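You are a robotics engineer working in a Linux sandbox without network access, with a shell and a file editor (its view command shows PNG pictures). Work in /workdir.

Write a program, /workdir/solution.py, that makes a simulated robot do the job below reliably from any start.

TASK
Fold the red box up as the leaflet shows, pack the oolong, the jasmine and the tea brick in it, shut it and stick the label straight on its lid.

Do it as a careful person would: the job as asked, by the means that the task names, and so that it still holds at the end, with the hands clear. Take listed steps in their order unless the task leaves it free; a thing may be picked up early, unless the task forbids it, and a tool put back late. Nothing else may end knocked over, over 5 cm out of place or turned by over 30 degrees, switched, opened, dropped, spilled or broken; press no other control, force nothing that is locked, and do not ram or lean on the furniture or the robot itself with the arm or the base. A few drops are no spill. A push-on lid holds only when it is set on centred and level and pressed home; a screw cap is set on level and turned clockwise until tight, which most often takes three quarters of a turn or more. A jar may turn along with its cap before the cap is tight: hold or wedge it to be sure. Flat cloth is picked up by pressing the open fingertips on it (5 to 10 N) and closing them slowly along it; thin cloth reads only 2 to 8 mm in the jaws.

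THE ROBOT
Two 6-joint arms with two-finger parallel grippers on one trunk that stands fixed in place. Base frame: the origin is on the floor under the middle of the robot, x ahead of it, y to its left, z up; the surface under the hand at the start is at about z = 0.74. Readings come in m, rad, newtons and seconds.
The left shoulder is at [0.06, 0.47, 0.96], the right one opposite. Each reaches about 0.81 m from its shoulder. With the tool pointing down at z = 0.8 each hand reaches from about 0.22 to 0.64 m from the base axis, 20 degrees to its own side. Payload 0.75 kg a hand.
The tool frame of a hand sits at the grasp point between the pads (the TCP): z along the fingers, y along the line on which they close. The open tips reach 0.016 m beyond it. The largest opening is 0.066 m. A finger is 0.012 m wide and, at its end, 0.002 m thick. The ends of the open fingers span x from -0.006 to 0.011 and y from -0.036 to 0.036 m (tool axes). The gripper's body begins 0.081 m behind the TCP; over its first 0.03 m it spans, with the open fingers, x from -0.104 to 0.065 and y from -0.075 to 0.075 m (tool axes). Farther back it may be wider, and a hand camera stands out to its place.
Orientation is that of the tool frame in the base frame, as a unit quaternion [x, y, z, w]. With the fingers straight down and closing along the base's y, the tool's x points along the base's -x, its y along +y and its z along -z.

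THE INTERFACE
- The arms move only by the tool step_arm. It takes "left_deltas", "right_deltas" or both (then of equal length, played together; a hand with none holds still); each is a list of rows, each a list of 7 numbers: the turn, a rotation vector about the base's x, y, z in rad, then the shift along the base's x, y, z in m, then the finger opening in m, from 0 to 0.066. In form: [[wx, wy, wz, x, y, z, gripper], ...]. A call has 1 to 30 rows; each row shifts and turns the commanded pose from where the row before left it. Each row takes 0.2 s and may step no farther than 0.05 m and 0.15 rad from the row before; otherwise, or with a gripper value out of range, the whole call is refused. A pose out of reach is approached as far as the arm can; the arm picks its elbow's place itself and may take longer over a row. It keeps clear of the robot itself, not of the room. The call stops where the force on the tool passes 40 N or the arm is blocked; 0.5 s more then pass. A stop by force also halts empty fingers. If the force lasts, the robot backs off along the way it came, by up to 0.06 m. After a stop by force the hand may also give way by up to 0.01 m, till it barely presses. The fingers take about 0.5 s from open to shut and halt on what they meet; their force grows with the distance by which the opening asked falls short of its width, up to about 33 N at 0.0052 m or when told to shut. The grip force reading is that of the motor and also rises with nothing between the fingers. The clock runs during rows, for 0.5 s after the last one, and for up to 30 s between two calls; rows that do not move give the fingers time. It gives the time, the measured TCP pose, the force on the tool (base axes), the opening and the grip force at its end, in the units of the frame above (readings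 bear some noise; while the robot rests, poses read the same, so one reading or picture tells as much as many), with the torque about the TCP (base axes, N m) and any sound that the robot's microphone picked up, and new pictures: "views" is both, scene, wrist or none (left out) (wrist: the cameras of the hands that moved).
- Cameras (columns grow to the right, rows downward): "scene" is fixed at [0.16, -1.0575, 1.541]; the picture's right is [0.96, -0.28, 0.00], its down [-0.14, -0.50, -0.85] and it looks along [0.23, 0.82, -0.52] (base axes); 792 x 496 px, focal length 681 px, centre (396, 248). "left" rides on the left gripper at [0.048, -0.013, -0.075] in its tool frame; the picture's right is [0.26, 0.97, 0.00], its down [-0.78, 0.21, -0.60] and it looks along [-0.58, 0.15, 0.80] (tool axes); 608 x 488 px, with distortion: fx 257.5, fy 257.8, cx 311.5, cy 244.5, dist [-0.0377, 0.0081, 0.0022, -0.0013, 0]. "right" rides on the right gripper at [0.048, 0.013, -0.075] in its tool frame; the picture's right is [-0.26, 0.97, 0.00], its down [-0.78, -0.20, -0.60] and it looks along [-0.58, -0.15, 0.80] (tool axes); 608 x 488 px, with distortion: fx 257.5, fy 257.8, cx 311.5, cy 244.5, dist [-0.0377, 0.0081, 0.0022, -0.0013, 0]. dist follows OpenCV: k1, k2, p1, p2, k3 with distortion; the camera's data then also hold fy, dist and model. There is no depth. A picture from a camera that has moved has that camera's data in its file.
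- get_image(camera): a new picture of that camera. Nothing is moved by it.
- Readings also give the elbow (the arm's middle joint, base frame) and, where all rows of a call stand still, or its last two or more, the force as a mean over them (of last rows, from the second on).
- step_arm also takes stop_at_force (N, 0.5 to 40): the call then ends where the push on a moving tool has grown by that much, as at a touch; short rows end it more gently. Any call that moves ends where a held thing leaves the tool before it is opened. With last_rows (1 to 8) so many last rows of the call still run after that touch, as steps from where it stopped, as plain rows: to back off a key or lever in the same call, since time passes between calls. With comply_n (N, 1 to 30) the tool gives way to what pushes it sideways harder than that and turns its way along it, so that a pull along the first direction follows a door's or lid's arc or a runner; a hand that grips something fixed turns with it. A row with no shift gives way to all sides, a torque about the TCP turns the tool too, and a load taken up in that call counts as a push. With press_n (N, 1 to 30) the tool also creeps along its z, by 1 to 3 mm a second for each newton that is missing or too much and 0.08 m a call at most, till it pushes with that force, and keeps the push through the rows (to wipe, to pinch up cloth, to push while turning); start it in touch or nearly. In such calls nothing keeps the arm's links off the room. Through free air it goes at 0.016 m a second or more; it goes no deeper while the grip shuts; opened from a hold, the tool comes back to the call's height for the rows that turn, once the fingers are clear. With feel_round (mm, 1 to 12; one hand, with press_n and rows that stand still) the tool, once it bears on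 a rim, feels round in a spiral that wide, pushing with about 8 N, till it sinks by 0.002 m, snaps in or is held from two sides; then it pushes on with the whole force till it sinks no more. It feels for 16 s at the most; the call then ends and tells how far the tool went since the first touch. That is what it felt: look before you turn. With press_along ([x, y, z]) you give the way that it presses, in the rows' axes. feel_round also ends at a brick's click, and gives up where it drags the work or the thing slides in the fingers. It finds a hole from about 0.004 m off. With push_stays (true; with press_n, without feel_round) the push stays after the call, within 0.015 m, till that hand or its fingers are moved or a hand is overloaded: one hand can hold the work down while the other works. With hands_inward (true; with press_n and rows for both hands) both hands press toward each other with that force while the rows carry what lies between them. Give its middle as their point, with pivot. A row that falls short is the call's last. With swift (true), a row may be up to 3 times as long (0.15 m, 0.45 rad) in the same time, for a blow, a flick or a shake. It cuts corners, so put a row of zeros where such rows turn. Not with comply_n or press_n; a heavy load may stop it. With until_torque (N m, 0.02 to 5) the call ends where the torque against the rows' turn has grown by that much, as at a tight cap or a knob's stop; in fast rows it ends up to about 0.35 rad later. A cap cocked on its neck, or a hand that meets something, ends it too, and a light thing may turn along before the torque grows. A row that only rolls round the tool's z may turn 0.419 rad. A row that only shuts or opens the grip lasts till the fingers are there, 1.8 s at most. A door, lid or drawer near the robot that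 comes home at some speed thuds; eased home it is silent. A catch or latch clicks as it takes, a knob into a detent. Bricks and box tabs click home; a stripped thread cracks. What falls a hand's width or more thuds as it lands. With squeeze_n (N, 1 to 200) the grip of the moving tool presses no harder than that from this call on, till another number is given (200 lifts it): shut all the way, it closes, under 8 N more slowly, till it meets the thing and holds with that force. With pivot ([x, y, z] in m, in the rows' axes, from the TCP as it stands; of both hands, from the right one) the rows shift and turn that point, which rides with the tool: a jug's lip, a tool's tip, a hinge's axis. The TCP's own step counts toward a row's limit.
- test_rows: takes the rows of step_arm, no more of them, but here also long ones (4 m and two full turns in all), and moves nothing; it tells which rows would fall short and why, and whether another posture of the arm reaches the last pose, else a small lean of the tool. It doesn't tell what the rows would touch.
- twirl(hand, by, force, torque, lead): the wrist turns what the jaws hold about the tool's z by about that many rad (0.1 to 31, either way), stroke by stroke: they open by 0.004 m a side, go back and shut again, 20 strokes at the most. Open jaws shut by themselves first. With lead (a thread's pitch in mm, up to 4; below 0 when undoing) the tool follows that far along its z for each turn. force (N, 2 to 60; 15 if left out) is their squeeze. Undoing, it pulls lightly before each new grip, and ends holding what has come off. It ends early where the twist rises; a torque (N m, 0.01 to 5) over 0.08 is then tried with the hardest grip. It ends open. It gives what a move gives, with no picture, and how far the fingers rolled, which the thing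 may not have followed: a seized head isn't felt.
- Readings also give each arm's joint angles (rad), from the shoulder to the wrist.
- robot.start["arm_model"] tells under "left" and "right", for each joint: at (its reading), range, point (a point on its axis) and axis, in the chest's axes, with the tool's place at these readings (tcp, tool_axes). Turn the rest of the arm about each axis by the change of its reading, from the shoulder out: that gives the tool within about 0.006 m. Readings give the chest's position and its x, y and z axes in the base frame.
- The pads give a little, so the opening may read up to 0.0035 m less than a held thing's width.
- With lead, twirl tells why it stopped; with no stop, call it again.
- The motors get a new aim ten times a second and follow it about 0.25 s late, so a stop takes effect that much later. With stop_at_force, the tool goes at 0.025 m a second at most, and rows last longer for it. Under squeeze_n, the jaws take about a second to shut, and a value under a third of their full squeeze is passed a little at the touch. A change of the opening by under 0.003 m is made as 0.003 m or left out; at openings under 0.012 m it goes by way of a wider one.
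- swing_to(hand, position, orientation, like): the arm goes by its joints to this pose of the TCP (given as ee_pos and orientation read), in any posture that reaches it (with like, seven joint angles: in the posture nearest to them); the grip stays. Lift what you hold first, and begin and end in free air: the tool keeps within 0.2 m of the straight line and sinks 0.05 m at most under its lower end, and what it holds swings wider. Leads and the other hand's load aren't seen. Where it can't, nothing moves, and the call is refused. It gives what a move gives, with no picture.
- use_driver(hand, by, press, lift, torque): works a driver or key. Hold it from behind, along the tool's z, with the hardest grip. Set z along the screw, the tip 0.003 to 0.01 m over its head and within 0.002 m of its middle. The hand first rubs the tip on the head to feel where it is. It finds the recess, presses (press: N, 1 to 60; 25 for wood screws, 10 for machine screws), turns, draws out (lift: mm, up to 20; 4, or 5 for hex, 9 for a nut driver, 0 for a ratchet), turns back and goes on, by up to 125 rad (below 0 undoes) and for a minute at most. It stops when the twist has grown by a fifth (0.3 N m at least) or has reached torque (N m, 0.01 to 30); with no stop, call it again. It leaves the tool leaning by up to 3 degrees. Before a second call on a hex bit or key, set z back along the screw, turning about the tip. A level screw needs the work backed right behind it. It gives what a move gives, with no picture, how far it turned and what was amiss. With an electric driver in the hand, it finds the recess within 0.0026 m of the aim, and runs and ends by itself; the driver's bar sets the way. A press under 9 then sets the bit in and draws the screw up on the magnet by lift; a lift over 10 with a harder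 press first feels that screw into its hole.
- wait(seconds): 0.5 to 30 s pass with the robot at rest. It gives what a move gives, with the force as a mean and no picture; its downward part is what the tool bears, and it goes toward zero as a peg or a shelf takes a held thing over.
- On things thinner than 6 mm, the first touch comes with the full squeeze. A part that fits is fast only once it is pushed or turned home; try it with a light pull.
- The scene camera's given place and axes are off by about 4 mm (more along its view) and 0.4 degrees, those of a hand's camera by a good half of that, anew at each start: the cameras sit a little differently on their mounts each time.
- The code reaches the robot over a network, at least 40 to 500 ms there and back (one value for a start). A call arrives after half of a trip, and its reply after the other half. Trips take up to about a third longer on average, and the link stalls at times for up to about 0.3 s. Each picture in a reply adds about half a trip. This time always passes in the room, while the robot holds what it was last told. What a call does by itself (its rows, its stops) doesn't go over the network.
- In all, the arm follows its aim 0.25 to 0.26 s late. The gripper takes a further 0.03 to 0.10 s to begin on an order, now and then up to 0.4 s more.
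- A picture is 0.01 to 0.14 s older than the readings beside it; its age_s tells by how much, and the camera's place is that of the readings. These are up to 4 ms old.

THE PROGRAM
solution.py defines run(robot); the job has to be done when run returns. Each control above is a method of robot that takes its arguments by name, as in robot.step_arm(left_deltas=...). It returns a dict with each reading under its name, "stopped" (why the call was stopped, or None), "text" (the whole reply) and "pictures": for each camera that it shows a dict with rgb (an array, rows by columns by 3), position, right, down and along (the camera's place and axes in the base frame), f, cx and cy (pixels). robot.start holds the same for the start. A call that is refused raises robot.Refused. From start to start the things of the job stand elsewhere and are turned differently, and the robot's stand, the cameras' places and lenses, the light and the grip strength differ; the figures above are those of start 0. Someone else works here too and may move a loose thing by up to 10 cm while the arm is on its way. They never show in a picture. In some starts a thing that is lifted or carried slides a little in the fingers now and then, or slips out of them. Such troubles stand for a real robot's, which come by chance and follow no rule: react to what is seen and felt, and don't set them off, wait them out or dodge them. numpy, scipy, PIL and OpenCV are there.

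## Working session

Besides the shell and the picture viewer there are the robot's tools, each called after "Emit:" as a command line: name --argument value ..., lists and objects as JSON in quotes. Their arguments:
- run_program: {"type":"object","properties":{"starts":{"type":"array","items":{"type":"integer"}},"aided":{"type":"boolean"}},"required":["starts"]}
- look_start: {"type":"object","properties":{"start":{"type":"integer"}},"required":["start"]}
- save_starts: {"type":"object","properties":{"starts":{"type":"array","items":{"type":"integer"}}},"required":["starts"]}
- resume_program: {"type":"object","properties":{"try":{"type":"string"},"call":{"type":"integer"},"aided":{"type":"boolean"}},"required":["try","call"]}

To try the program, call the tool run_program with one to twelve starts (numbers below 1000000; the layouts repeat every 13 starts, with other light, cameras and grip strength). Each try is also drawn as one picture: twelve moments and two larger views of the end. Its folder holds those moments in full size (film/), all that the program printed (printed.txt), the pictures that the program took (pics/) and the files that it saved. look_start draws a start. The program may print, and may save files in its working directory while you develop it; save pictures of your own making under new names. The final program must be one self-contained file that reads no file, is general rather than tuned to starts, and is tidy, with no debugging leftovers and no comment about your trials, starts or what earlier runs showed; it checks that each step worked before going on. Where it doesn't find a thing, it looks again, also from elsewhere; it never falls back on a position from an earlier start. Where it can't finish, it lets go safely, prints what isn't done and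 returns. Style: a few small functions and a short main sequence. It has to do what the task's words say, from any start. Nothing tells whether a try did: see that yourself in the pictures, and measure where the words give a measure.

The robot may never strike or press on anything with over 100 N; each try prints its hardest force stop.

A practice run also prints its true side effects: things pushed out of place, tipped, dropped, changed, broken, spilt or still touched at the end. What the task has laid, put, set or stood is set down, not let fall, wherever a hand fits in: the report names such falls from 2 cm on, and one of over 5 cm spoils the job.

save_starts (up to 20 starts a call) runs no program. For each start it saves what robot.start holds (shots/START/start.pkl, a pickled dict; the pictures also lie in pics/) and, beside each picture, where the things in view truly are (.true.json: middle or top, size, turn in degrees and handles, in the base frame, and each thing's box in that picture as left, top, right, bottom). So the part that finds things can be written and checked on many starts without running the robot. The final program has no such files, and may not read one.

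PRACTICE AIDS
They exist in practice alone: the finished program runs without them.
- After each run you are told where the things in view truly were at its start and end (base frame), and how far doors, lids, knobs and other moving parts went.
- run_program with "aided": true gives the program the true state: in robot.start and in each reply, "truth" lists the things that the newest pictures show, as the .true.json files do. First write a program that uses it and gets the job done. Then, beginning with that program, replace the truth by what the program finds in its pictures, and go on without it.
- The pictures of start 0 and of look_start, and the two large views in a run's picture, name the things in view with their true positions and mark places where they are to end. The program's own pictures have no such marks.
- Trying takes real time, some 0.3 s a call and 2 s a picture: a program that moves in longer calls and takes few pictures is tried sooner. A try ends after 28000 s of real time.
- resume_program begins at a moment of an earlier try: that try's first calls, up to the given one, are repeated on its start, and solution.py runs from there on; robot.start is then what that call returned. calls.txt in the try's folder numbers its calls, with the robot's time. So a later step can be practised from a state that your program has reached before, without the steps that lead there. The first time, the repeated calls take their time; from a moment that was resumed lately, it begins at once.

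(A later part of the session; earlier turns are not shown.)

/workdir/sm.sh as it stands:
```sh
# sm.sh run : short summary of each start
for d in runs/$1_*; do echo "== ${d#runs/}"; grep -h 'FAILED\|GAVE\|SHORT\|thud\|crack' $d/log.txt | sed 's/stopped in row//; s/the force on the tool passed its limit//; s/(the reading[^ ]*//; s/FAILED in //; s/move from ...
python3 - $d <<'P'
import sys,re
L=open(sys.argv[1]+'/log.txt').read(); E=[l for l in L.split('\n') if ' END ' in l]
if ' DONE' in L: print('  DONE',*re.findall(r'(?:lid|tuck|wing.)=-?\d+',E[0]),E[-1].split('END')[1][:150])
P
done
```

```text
truly, at the start (base frame, m): red box middle [0.365, 0.028, 0.741], turned -94.0 degrees; oolong middle [0.645, 0.185, 0.758], turned -96.0 degrees; red box inside top [0.369, 0.027, 0.743], turned -94.0 degrees; jasmine middle [0.603, 0.337, 0.758], turned -38.0 degrees; tea brick middle [0.442, 0.259, 0.751], turned 72.0 degrees; label middle [0.486, -0.348, 0.815], turned -104.0 degrees; red box left inner wall middle [0.378, 0.203, 0.741], turned to 0.0 degrees (shut 90.0, open 0.0); red box left wall top middle [0.376, 0.175, 0.741], turned to -0.0 degrees (shut 90.0, open 0.0); red box left outer wall middle [0.374, 0.146, 0.741], turned to -0.0 degrees (shut 90.0, open 0.0); red box left front ear middle [0.298, 0.145, 0.741], turned to -0.0 degrees (shut 90.0, open 0.0); red box left back ear middle [0.449, 0.134, 0.741], turned to 0.0 degrees (shut 90.0, open 0.0); red box right wall top middle [0.353, -0.12, 0.741], turned to 0.0 degrees (shut 90.0, open 0.0); red box right outer wall middle [0.355, -0.091, 0.741], turned to -0.0 degrees (shut 90.0, open 0.0); red box right inner wall middle [0.351, -0.148, 0.741], turned to 0.0 degrees (shut 90.0, open 0.0);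 red box right front ear middle [0.28, -0.078, 0.741], turned to -0.0 degrees (shut 90.0, open 0.0); red box right back ear middle [0.431, -0.09, 0.741], turned to 0.0 degrees (shut 90.0, open 0.0)
truly, at the end (base frame, m): red box middle [0.347, 0.076, 0.741], turned -116.0 degrees; oolong middle [0.645, 0.185, 0.758], turned -96.0 degrees; red box inside top [0.35, 0.075, 0.743], turned -116.0 degrees; jasmine middle [0.603, 0.337, 0.758], turned -38.0 degrees; tea brick middle [0.486, 0.446, 0.751], turned 58.0 degrees; label middle [0.486, -0.348, 0.815], turned -104.0 degrees; red box right lid wing middle [0.365, -0.044, 0.842], turned to 0.0 degrees (shut 90.0, open 0.0); red box right inner wall middle [0.281, -0.059, 0.8], turned to -19.9 degrees (shut 90.0, open 0.0); red box left lid wing middle [0.452, 0.137, 0.842], turned to 1.3 degrees (shut 90.0, open 0.0); red box left front ear middle [0.35, 0.174, 0.772], turned to 92.0 degrees (shut 90.0, open 0.0); red box right wall top middle [0.291, -0.038, 0.784], turned to 0.9 degrees (shut 90.0, open 0.0); red box tuck flap middle [0.419, 0.041, 0.912], turned to -0.0 degrees (shut 90.0, open 0.0); red box left back ear middle [0.417, 0.144, 0.769], turned to 84.6 degrees (shut 90.0, open 0.0); red box lid middle [0.408, 0.046, 0.841], turned to 0.4 degrees (shut 90.0, open 0.0); red box left inner wall middle [0.423, 0.233, 0.75], turned to 18.3 degrees (shut 90.0, open 0.0); red box left outer wall middle [0.399, 0.183, 0.742], turned to 0.8 degrees (shut 90.0, open 0.0)
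truly, parts that move: red box left inner wall turns from 90 (shut) to 0 (open) degrees: 0 at the start, 0 to 39.6 on the way, 18.3 at the end; red box left wall top turns from 90 (shut) to 0 (open) degrees: -0 at the start, -0.1 to 5.8 on the way, -0.1 at the end; red box left outer wall turns from 90 (shut) to 0 (open) degrees: -0 at the start, -0.3 to 2.4 on the way, 0.8 at the end; red box left front ear turns from 90 (shut) to 0 (open) degrees: -0 at the start, -22 to 156.9 on the way, 92 at the end; red box left back ear turns from 90 (shut) to 0 (open) degrees: 0 at the start, -24.7 to 150.7 on the way, 84.6 at the end; red box right wall top turns from 90 (shut) to 0 (open) degrees: 0 at the start, -13.4 to 8.5 on the way, 0.9 at the end; red box right outer wall turns from 90 (shut) to 0 (open) degrees: -0 at the start, -0.3 to 90.5 on the way, 51.1 at the end; red box right inner wall turns from 90 (shut) to 0 (open) degrees: 0 at the start, -61.3 to 75.8 on the way, -19.9 at the end
1319 GAVE UP Failed('the right wall does not latch') ['persist:1349', 'fold

start 83: the program ran to its end; ended at 1878 s after 912 calls; force stops 0; side effects: none; picture: runs/104_start83/film.png
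truly, at the start (base frame, m): red box middle [0.554, -0.016, 0.741], turned 90.0 degrees; oolong middle [0.499, 0.287, 0.758], turned -98.0 degrees; red box inside top [0.55, -0.016, 0.743], turned 90.0 degrees; jasmine middle [0.47, 0.379, 0.758], turned -46.0 degrees; tea brick middle [0.354, 0.27, 0.751], turned 40.0 degrees; red box tuck flap middle [0.33, -0.015, 0.741], turned to -0.0 degrees (shut 90.0, open 0.0); red box left lid wing middle [0.401, -0.116, 0.741], turned to 0.0 degrees (shut 90.0, open 0.0); red box lid middle [0.402, -0.016, 0.741], turned to -0.0 degrees (shut 90.0, open 0.0); red box right lid wing middle [0.401, 0.085, 0.741], turned to 0.0 degrees (shut 90.0, open 0.0); red box right back ear middle [0.479, 0.096, 0.741], turned to 0.0 degrees (shut 90.0, open 0.0); red box left back ear middle [0.478, -0.128, 0.741], turned to 0.0 degrees (shut 90.0, open 0.0); red box back wall middle [0.477, -0.016, 0.741], turned to -0.0 degrees (shut 90.0, open 0.0); red box right inner wall middle [0.555, 0.16, 0.741], turned to 0.0 degrees (shut 90.0, open 0.0); red box right wall top middle [0.555, 0.132, 0.741], turned to -0.0 degrees (shut 90.0, open 0.0); red box right outer wall middle [0.555, 0.103, 0.741], turned to -0.0 degrees (shut 90.0, open 0.0); red box left outer wall middle [0.554, -0.135, 0.741], turned to -0.0 degrees (shut 90.0, open 0.0)
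truly, at the end (base frame, m): label middle [0.393, -0.351, 0.767], turned -173.0 degrees; red box right wall top middle [0.351, -0.057, 0.792], turned to 91.6 degrees (shut 90.0, open 0.0); red box left wall top middle [0.366, 0.123, 0.792], turned to 92.2 degrees (shut 90.0, open 0.0); red box right outer wall middle [0.351, -0.06, 0.767], turned to 89.4 degrees (shut 90.0, open 0.0); red box right lid wing middle [0.352, -0.046, 0.772], turned to 97.8 degrees (shut 90.0, open 0.0); red box left outer wall middle [0.366, 0.127, 0.767], turned to 89.5 degrees (shut 90.0, open 0.0); red box right inner wall middle [0.352, -0.053, 0.768], turned to 87.6 degrees (shut 90.0, open 0.0); red box left lid wing middle [0.365, 0.112, 0.772], turned to 98.4 degrees (shut 90.0, open 0.0); red box left inner wall middle [0.365, 0.119, 0.768], turned to 86.9 degrees (shut 90.0, open 0.0); red box lid middle [0.359, 0.033, 0.79], turned to 91.2 degrees (shut 90.0, open 0.0); red box front wall middle [0.307, 0.037, 0.767], turned to 89.1 degrees (shut 90.0, open 0.0); red box tuck flap middle [0.31, 0.037, 0.766], turned to 88.3 degrees (shut 90.0, open 0.0); red box back wall middle [0.409, 0.029, 0.767], turned to 91.4 degrees (shut 90.0, open 0.0); label feeder middle [0.471, -0.357, 0.777], turned -83.0 degrees
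truly, parts that move: red box tuck flap turns from 90 (shut) to 0 (open) degrees: -0 at the start, -0 to 122.7 on the way, 88.3 at the end; red box left lid wing turns from 90 (shut) to 0 (open) degrees: 0 at the start, 0 to 166.7 on the way, 98.4 at the end; red box lid turns from 90 (shut) to 0 (open) degrees: -0 at the start, -0.8 to 91.2 on the way, 91.2 at the end; red box right lid wing turns from 90 (shut) to 0 (open) degrees: 0 at the start, 0 to 164.7 on the way, 97.8 at the end; red box right back ear turns from 90 (shut) to 0 (open) degrees: 0 at the start, -9.5 to 144.6 on the way, 89.4 at the end; red box left back ear turns from 90 (shut) to 0 (open) degrees: 0 at the start, -24.3 to 152.5 on the way, 89.4 at the end; red box back wall turns from 90 (shut) to 0 (open) degrees: -0 at the start, -0.1 to 142.8 on the way, 91.4 at the end; red box right inner wall turns from 90 (shut) to 0 (open) degrees: 0 at the start, 0 to 137.6 on the way, 87.6 at the end
909 GAVE UP Failed('the label does not come off the feeder') ['persist:134

start 84: the program ran to its end; ended at 1633 s after 868 calls; force stops 0; side effects: none; picture: runs/104_start84/film.png
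truly, at the start (base frame, m): red box middle [0.486, 0.125, 0.741], turned 113.0 degrees; oolong middle [0.626, 0.215, 0.758], turned -151.0 degrees; red box inside top [0.483, 0.124, 0.743], turned 113.0 degrees; jasmine middle [0.415, 0.274, 0.761], turned -95.0 degrees; tea brick middle [0.704, 0.207, 0.751], turned -73.0 degrees; label middle [0.545, -0.382, 0.815], turned -57.0 degrees; red box right back ear middle [0.373, 0.2, 0.741], turned to 0.0 degrees (shut 90.0, open 0.0); red box right lid wing middle [0.306, 0.159, 0.741], turned to 0.0 degrees (shut 90.0, open 0.0); red box right wall top middle [0.429, 0.262, 0.741], turned to 0.0 degrees (shut 90.0, open 0.0); red box right inner wall middle [0.418, 0.288, 0.741], turned to 0.0 degrees (shut 90.0, open 0.0); red box right outer wall middle [0.44, 0.235, 0.741], turned to -0.0 degrees (shut 90.0, open 0.0); red box tuck flap middle [0.279, 0.039, 0.741], turned to -0.0 degrees (shut 90.0, open 0.0); red box left lid wing middle [0.384, -0.026, 0.741], turned to 0.0 degrees (shut 90.0, open 0.0); red box lid middle [0.346, 0.067, 0.741], turned to -0.0 degrees (shut 90.0, open 0.0); red box back wall middle [0.415, 0.096, 0.741], turned to -0.0 degrees (shut 90.0, open 0.0); red box right front ear middle [0.513, 0.258, 0.741], turned to -0.0 degrees (shut 90.0, open 0.0)
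truly, at the end (base frame, m): label middle [0.376, 0.012, 0.792], turned -93.0 degrees; red box right wall top middle [0.376, -0.059, 0.792], turned to 92.7 degrees (shut 90.0, open 0.0); red box left wall top middle [0.386, 0.121, 0.792], turned to 92.0 degrees (shut 90.0, open 0.0); red box right outer wall middle [0.376, -0.062, 0.767], turned to 89.5 degrees (shut 90.0, open 0.0); red box left outer wall middle [0.386, 0.125, 0.767], turned to 89.4 degrees (shut 90.0, open 0.0); red box right lid wing middle [0.377, -0.048, 0.772], turned to 97.4 degrees (shut 90.0, open 0.0); red box right inner wall middle [0.376, -0.055, 0.767], turned to 86.5 degrees (shut 90.0, open 0.0); red box left inner wall middle [0.385, 0.117, 0.768], turned to 87.2 degrees (shut 90.0, open 0.0); red box left lid wing middle [0.386, 0.11, 0.772], turned to 99.2 degrees (shut 90.0, open 0.0); red box lid middle [0.381, 0.031, 0.79], turned to 91.5 degrees (shut 90.0, open 0.0); red box front wall middle [0.329, 0.034, 0.767], turned to 89.3 degrees (shut 90.0, open 0.0); red box tuck flap middle [0.332, 0.034, 0.766], turned to 88.0 degrees (shut 90.0, open 0.0); red box back wall middle [0.432, 0.028, 0.767], turned to 91.2 degrees (shut 90.0, open 0.0); label feeder middle [0.596, -0.349, 0.777], turned -57.0 degrees
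truly, parts that move: red box right back ear turns from 90 (shut) to 0 (open) degrees: 0 at the start, -1.1 to 157.6 on the way, 89.4 at the end; red box right lid wing turns from 90 (shut) to 0 (open) degrees: 0 at the start, 0 to 164.1 on the way, 97.4 at the end; red box right wall top turns from 90 (shut) to 0 (open) degrees: 0 at the start, -0.4 to 95.3 on the way, 92.7 at the end; red box right inner wall turns from 90 (shut) to 0 (open) degrees: 0 at the start, 0 to 137.3 on the way, 86.5 at the end; red box right outer wall turns from 90 (shut) to 0 (open) degrees: -0 at the start, -0.3 to 90.7 on the way, 89.5 at the end; red box tuck flap turns from 90 (shut) to 0 (open) degrees: -0 at the start, -0 to 121.7 on the way, 88 at the end; red box left lid wing turns from 90 (shut) to 0 (open) degrees: 0 at the start, 0 to 167 on the way, 99.2 at the end; red box lid turns from 90 (shut) to 0 (open) degrees: -0 at the start, -1.3 to 91.5 on the way, 91.5 at the end
865 DONE

start 85: the program ran to its end; ended at 1607 s after 844 calls; force stops 0; side effects: none; picture: runs/104_start85/film.png
truly, at the start (base frame, m): red box middle [0.358, -0.025, 0.741], turned -88.0 degrees; oolong middle [0.382, 0.275, 0.758], turned -54.0 degrees; red box inside top [0.362, -0.025, 0.743], turned -88.0 degrees; jasmine middle [0.301, 0.354, 0.758], turned 36.0 degrees; tea brick middle [0.54, 0.345, 0.751], turned 130.0 degrees; label middle [0.579, -0.317, 0.815], turned -82.0 degrees; red box right outer wall middle [0.363, -0.144, 0.741], turned to -0.0 degrees (shut 90.0, open 0.0); red box front wall middle [0.281, -0.029, 0.741], turned to 0.0 degrees (shut 90.0, open 0.0); red box right front ear middle [0.287, -0.141, 0.741], turned to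 -0.0 degrees (shut 90.0, open 0.0); red box right wall top middle [0.364, -0.173, 0.741], turned to -0.0 degrees (shut 90.0, open 0.0); red box back wall middle [0.435, -0.022, 0.741], turned to -0.0 degrees (shut 90.0, open 0.0); red box right back ear middle [0.438, -0.134, 0.741], turned to 0.0 degrees (shut 90.0, open 0.0); red box right inner wall middle [0.365, -0.201, 0.741], turned to 0.0 degrees (shut 90.0, open 0.0); red box left outer wall middle [0.353, 0.094, 0.741], turned to -0.0 degrees (shut 90.0, open 0.0); red box left front ear middle [0.278, 0.084, 0.741], turned to -0.0 degrees (shut 90.0, open 0.0); red box right lid wing middle [0.515, -0.119, 0.741], turned to 0.0 degrees (shut 90.0, open 0.0)
truly, at the end (base frame, m): label middle [0.346, 0.014, 0.792], turned -97.0 degrees; red box left wall top middle [0.363, 0.123, 0.792], turned to 92.2 degrees (shut 90.0, open 0.0); red box right wall top middle [0.339, -0.056, 0.793], turned to 89.8 degrees (shut 90.0, open 0.0); red box left outer wall middle [0.363, 0.126, 0.767], turned to 89.5 degrees (shut 90.0, open 0.0); red box left lid wing middle [0.362, 0.112, 0.772], turned to 98.5 degrees (shut 90.0, open 0.0); red box left inner wall middle [0.362, 0.119, 0.768], turned to 87.0 degrees (shut 90.0, open 0.0); red box right outer wall middle [0.338, -0.06, 0.767], turned to 89.4 degrees (shut 90.0, open 0.0); red box right lid wing middle [0.341, -0.046, 0.772], turned to 97.6 degrees (shut 90.0, open 0.0); red box right inner wall middle [0.339, -0.053, 0.768], turned to 89.4 degrees (shut 90.0, open 0.0); red box lid middle [0.351, 0.033, 0.79], turned to 91.5 degrees (shut 90.0, open 0.0); red box front wall middle [0.299, 0.04, 0.767], turned to 89.3 degrees (shut 90.0, open 0.0);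 red box tuck flap middle [0.302, 0.039, 0.766], turned to 88.0 degrees (shut 90.0, open 0.0); red box back wall middle [0.401, 0.026, 0.767], turned to 91.2 degrees (shut 90.0, open 0.0); label feeder middle [0.638, -0.309, 0.777], turned -82.0 degrees
truly, parts that move: red box right outer wall turns from 90 (shut) to 0 (open) degrees: -0 at the start, -0.3 to 90.5 on the way, 89.4 at the end; red box front wall turns from 90 (shut) to 0 (open) degrees: 0 at the start, 0 to 144.4 on the way, 89.3 at the end; red box right front ear turns from 90 (shut) to 0 (open) degrees: -0 at the start, -10 to 143.1 on the way, 89.4 at the end; red box right wall top turns from 90 (shut) to 0 (open) degrees: -0 at the start, -0 to 95.3 on the way, 89.8 at the end; red box back wall turns from 90 (shut) to 0 (open) degrees: -0 at the start, -0 to 143 on the way, 91.2 at the end; red box right back ear turns from 90 (shut) to 0 (open) degrees: 0 at the start, -8.2 to 150.9 on the way, 89.4 at the end; red box right inner wall turns from 90 (shut) to 0 (open) degrees: 0 at the start, 0 to 133.2 on the way, 89.4 at the end; red box left outer wall turns from 90 (shut) to 0 (open) degrees: -0 at the start, -0.3 to 90.7 on the way, 89.5 at the end
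841 DONE

start 86: the program did not end by itself; ended at 56 s after 36 calls; force stops 0; side effects: none; picture: runs/104_start86/film.png
truly, at the start (base frame, m): red box middle [0.363, -0.003, 0.741], turned -110.0 degrees; oolong middle [0.508, 0.218, 0.758], turned 58.0 degrees; red box inside top [0.366, -0.004, 0.743], turned -110.0 degrees; jasmine middle [0.321, 0.251, 0.758], turned -99.0 degrees; tea brick middle [0.6, 0.332, 0.751], turned -95.0 degrees; label middle [0.375, -0.329, 0.815], turned -101.0 degrees; red box right outer wall middle [0.321, -0.114, 0.741], turned to -0.0 degrees (shut 90.0, open 0.0); red box left inner wall middle [0.424, 0.162, 0.741], turned to 0.0 degrees (shut 90.0, open 0.0); red box right back ear middle [0.394, -0.134, 0.741], turned to 0.0 degrees (shut 90.0, open 0.0); red box right wall top middle [0.311, -0.141, 0.741], turned to -0.0 degrees (shut 90.0, open 0.0); red box left wall top middle [0.414, 0.136, 0.741], turned to -0.0 degrees (shut 90.0, open 0.0); red box back wall middle [0.435, -0.03, 0.741], turned to -0.0 degrees (shut 90.0, open 0.0); red box right front ear middle [0.253, -0.081, 0.741], turned to -0.0 degrees (shut 90.0, open 0.0); red box front wall middle [0.291, 0.024, 0.741], turned to 0.0 degrees (shut 90.0, open 0.0); red box right inner wall middle [0.301, -0.167, 0.741], turned to 0.0 degrees (shut 90.0, open 0.0); red box left outer wall middle [0.404, 0.109, 0.741], turned to -0.0 degrees (shut 90.0, open 0.0)
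truly, at the end (base frame, m): red box middle [0.363, -0.003, 0.741], turned -110.0 degrees; oolong middle [0.508, 0.218, 0.758], turned 58.0 degrees; red box inside top [0.366, -0.004, 0.743], turned -110.0 degrees; jasmine middle [0.321, 0.251, 0.758], turned -99.0 degrees; tea brick middle [0.6, 0.332, 0.751], turned -95.0 degrees; label middle [0.375, -0.329, 0.815], turned -101.0 degrees; label feeder middle [0.434, -0.341, 0.777], turned -101.0 degrees
truly, parts that move: red box right outer wall turns from 90 (shut) to 0 (open) degrees: -0 at the start, -0 to -0 on the way, -0 at the end; red box left inner wall turns from 90 (shut) to 0 (open) degrees: 0 at the start, 0 to 0 on the way, 0 at the end; red box right back ear turns from 90 (shut) to 0 (open) degrees: 0 at the start, 0 to 0 on the way, 0 at the end; red box right wall top turns from 90 (shut) to 0 (open) degrees: -0 at the start, -0 to -0 on the way, -0 at the end; red box left wall top turns from 90 (shut) to 0 (open) degrees: -0 at the start, -0 to -0 on the way, -0 at the end; red box back wall turns from 90 (shut) to 0 (open) degrees: -0 at the start, -0 to -0 on the way, -0 at the end; red box right front ear turns from 90 (shut) to 0 (open) degrees: -0 at the start, -0 to -0 on the way, -0 at the end; red box front wall turns from 90 (shut) to 0 (open) degrees: 0 at the start, 0 to 0 on the way, 0 at the end

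start 87: the program ran to its end; ended at 1499 s after 795 calls; force stops 0; side effects: none; picture: runs/104_start87/film.png
truly, at the start (base frame, m): red box middle [0.361, 0.004, 0.741], turned -82.0 degrees; oolong middle [0.596, 0.235, 0.758], turned 51.0 degrees; red box inside top [0.365, 0.005, 0.743], turned -82.0 degrees; jasmine middle [0.428, 0.216, 0.758], turned -179.0 degrees; tea brick middle [0.387, 0.296, 0.751], turned -46.0 degrees; label middle [0.458, -0.344, 0.815], turned -102.0 degrees; red box right outer wall middle [0.376, -0.114, 0.741], turned to -0.0 degrees (shut 90.0, open 0.0); red box right front ear middle [0.3, -0.117, 0.741], turned to -0.0 degrees (shut 90.0, open 0.0); red box right wall top middle [0.38, -0.142, 0.741], turned to -0.0 degrees (shut 90.0, open 0.0); red box front wall middle [0.285, -0.006, 0.741], turned to 0.0 degrees (shut 90.0, open 0.0); red box left inner wall middle [0.337, 0.179, 0.741], turned to 0.0 degrees (shut 90.0, open 0.0); red box right inner wall middle [0.384, -0.17, 0.741], turned to 0.0 degrees (shut 90.0, open 0.0); red box right back ear middle [0.45, -0.097, 0.741], turned to 0.0 degrees (shut 90.0, open 0.0); red box left wall top middle [0.341, 0.151, 0.741], turned to 0.0 degrees (shut 90.0, open 0.0); red box back wall middle [0.437, 0.015, 0.741], turned to -0.0 degrees (shut 90.0, open 0.0); red box left outer wall middle [0.345, 0.122, 0.741], turned to -0.0 degrees (shut 90.0, open 0.0)
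truly, at the end (base frame, m): label middle [0.362, 0.014, 0.792], turned -97.0 degrees; red box left wall top middle [0.375, 0.124, 0.792], turned to 91.9 degrees (shut 90.0, open 0.0); red box right wall top middle [0.354, -0.055, 0.792], turned to 91.4 degrees (shut 90.0, open 0.0); red box left outer wall middle [0.376, 0.127, 0.767], turned to 89.4 degrees (shut 90.0, open 0.0); red box right outer wall middle [0.353, -0.059, 0.767], turned to 89.4 degrees (shut 90.0, open 0.0); red box left lid wing middle [0.375, 0.113, 0.772], turned to 98.4 degrees (shut 90.0, open 0.0); red box left inner wall middle [0.375, 0.12, 0.768], turned to 87.3 degrees (shut 90.0, open 0.0); red box right lid wing middle [0.356, -0.044, 0.772], turned to 99.1 degrees (shut 90.0, open 0.0); red box right inner wall middle [0.354, -0.052, 0.768], turned to 87.8 degrees (shut 90.0, open 0.0); red box lid middle [0.365, 0.034, 0.79], turned to 91.5 degrees (shut 90.0, open 0.0); red box front wall middle [0.313, 0.04, 0.767], turned to 89.3 degrees (shut 90.0, open 0.0); red box tuck flap middle [0.316, 0.04, 0.766], turned to 88.0 degrees (shut 90.0, open 0.0); red box back wall middle [0.415, 0.028, 0.767], turned to 91.2 degrees (shut 90.0, open 0.0); label feeder middle [0.517, -0.356, 0.777], turned -102.0 degrees
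truly, parts that move: red box right outer wall turns from 90 (shut) to 0 (open) degrees: -0 at the start, -0.3 to 90.6 on the way, 89.4 at the end; red box right front ear turns from 90 (shut) to 0 (open) degrees: -0 at the start, -9.6 to 156.1 on the way, 89.4 at the end; red box right wall top turns from 90 (shut) to 0 (open) degrees: -0 at the start, -0.2 to 95.3 on the way, 91.4 at the end; red box front wall turns from 90 (shut) to 0 (open) degrees: 0 at the start, 0 to 144.1 on the way, 89.3 at the end; red box left inner wall turns from 90 (shut) to 0 (open) degrees: 0 at the start, 0 to 138.6 on the way, 87.3 at the end; red box right inner wall turns from 90 (shut) to 0 (open) degrees: 0 at the start, 0 to 134.8 on the way, 87.8 at the end; red box right back ear turns from 90 (shut) to 0 (open) degrees: 0 at the start, -1.2 to 153 on the way, 89.4 at the end; red box left wall top turns from 90 (shut) to 0 (open) degrees: 0 at the start, 0 to 95.3 on the way, 91.9 at the end
792 DONE
```

```bash
cd /workdir && sh sm.sh 104 170 9
```

```text
== 104_start76
  DONE lid=92 tuck=88 wingL=99 wingR=98  oolon(38 -20 21 26 0) jasmi(11 26 21 -154 0) tea b(-43 2 14 -90 0) label(20 -1 52 0 3)
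== 104_start77
  DONE lid=92 tuck=88 wingL=98 wingR=98  oolon(48 -13 21 -49 0) jasmi(6 24 21 -118 0) tea b(-48 4 14 90 0) label(18 -3 52 0 3)
== 104_start78
469 FAILED swing refused right l(-85 -4 42)e(1 3 3)w45.4
  DONE lid=92 tuck=88 wingL=99 wingR=92  oolon(46 -11 21 28 0) jasmi(10 26 21 -62 0) tea b(-43 4 14 -91 0) label(20 -0 52 0 3)
== 104_start79
109 path :  15 (right hand):  at 40 N (the readin l(-166 -28 21)e(0 0 0)w50.8 r(167 -26 23)e(0 0 0)w52.3
112 SHORT left  meet the other arm; short by 0.01 m and 0.0 rad) (59 37 0 95 -36 75 67) (65 62 0 52 -22 102 75)
112 back_off : a hand falls short of its aim l(-143 -39 51)e(0 0 0)w65.9 r(170 -25 24)e(3 2 1)w47.7
114 SHORT right  meet the other arm; short by 0.008 m and 0.0 rad) (59 37 0 95 -36 76 67) (65 62 0 52 -23 102 75)
114 back_off : a hand falls short of its aim l(-141 -39 53)e(1 0 1)w65.9 r(171 -23 29)e(0 0 0)w65.3
573 fit : the box is not to be seen 
581 GAVE UP Failed('the box is not to be seen') ['persist:1348', 'stand_back:776', 'locate:773', 'fit:769']
== 104_start80
725 SHORT left  meet the robot's body; short by 0.005 m and 0.017 rad) (72 34 0 100 -44 31 12) (40 54 0 69 -124 -56 -17)
  DONE lid=92 tuck=88 wingL=99 wingR=98  oolon(44 -17 21 126 0) jasmi(4 27 21 -179 0) tea b(-47 0 14 90 0) label(23 0 52 -1 3)
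== 104_start81
680 pack_tea : the jasmine does not go into the box l(-413 101 96)e(1 0 0)w66.0
849 GAVE UP Failed('the jasmine does not go into the box') ['persist:1349', 'pack_tea:998', 'pack:995']
== 104_start82
833 insist : the right wall does not latch 
1319 GAVE UP Failed('the right wall does not latch') ['persist:1349', 'fold_sides:1207', 'insist:1013']
== 104_start83
844 stick_label : the label does not come off the feeder 
909 GAVE UP Failed('the label does not come off the feeder') ['persist:1349', 'stick_label:1335', 'bring_label:1332']
== 104_start84
  DONE lid=92 tuck=88 wingL=99 wingR=97  oolon(48 -16 21 -131 0) jasmi(2 22 21 -69 0) tea b(-47 11 14 -90 0) label(19 -4 52 0 3)
== 104_start85
  DONE lid=92 tuck=88 wingL=98 wingR=98  oolon(51 -17 21 -28 0) jasmi(3 26 21 45 0) tea b(-43 2 14 89 0) label(20 -2 52 1 3)
== 104_start86
== 104_start87
684 SHORT left  meet the robot's body; short by 0.007 m and 0.017 rad) (71 33 0 101 -43 29 5) (40 53 0 70 -118 -55 -18)
  DONE lid=92 tuck=88 wingL=98 wingR=99  oolon(48 -18 21 121 0) jasmi(7 25 21 -126 0) tea b(-45 3 14 -90 0) label(20 -1 52 0 3)
```

```bash
cd /workdir; wc -l core.py vis.py room.py find.py geo.py scan.py shift.py carry.py job.py dev.py; cat runs/104_start86/printed.txt | tail -30; tail -30 runs/104_start86/log.txt; tail -5 runs/104_start86/calls.txt
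```

```text
  266 core.py
  133 vis.py
  107 room.py
   82 find.py
  106 geo.py
   95 scan.py
   75 shift.py
  135 carry.py
  359 job.py
  160 dev.py
 1518 total
0 STEP 0 finding the things
32 49.4 s get_image
33 49.8 s get_image
34 54.9 s step_arm
35 55.2 s get_image
36 55.6 s get_image
```

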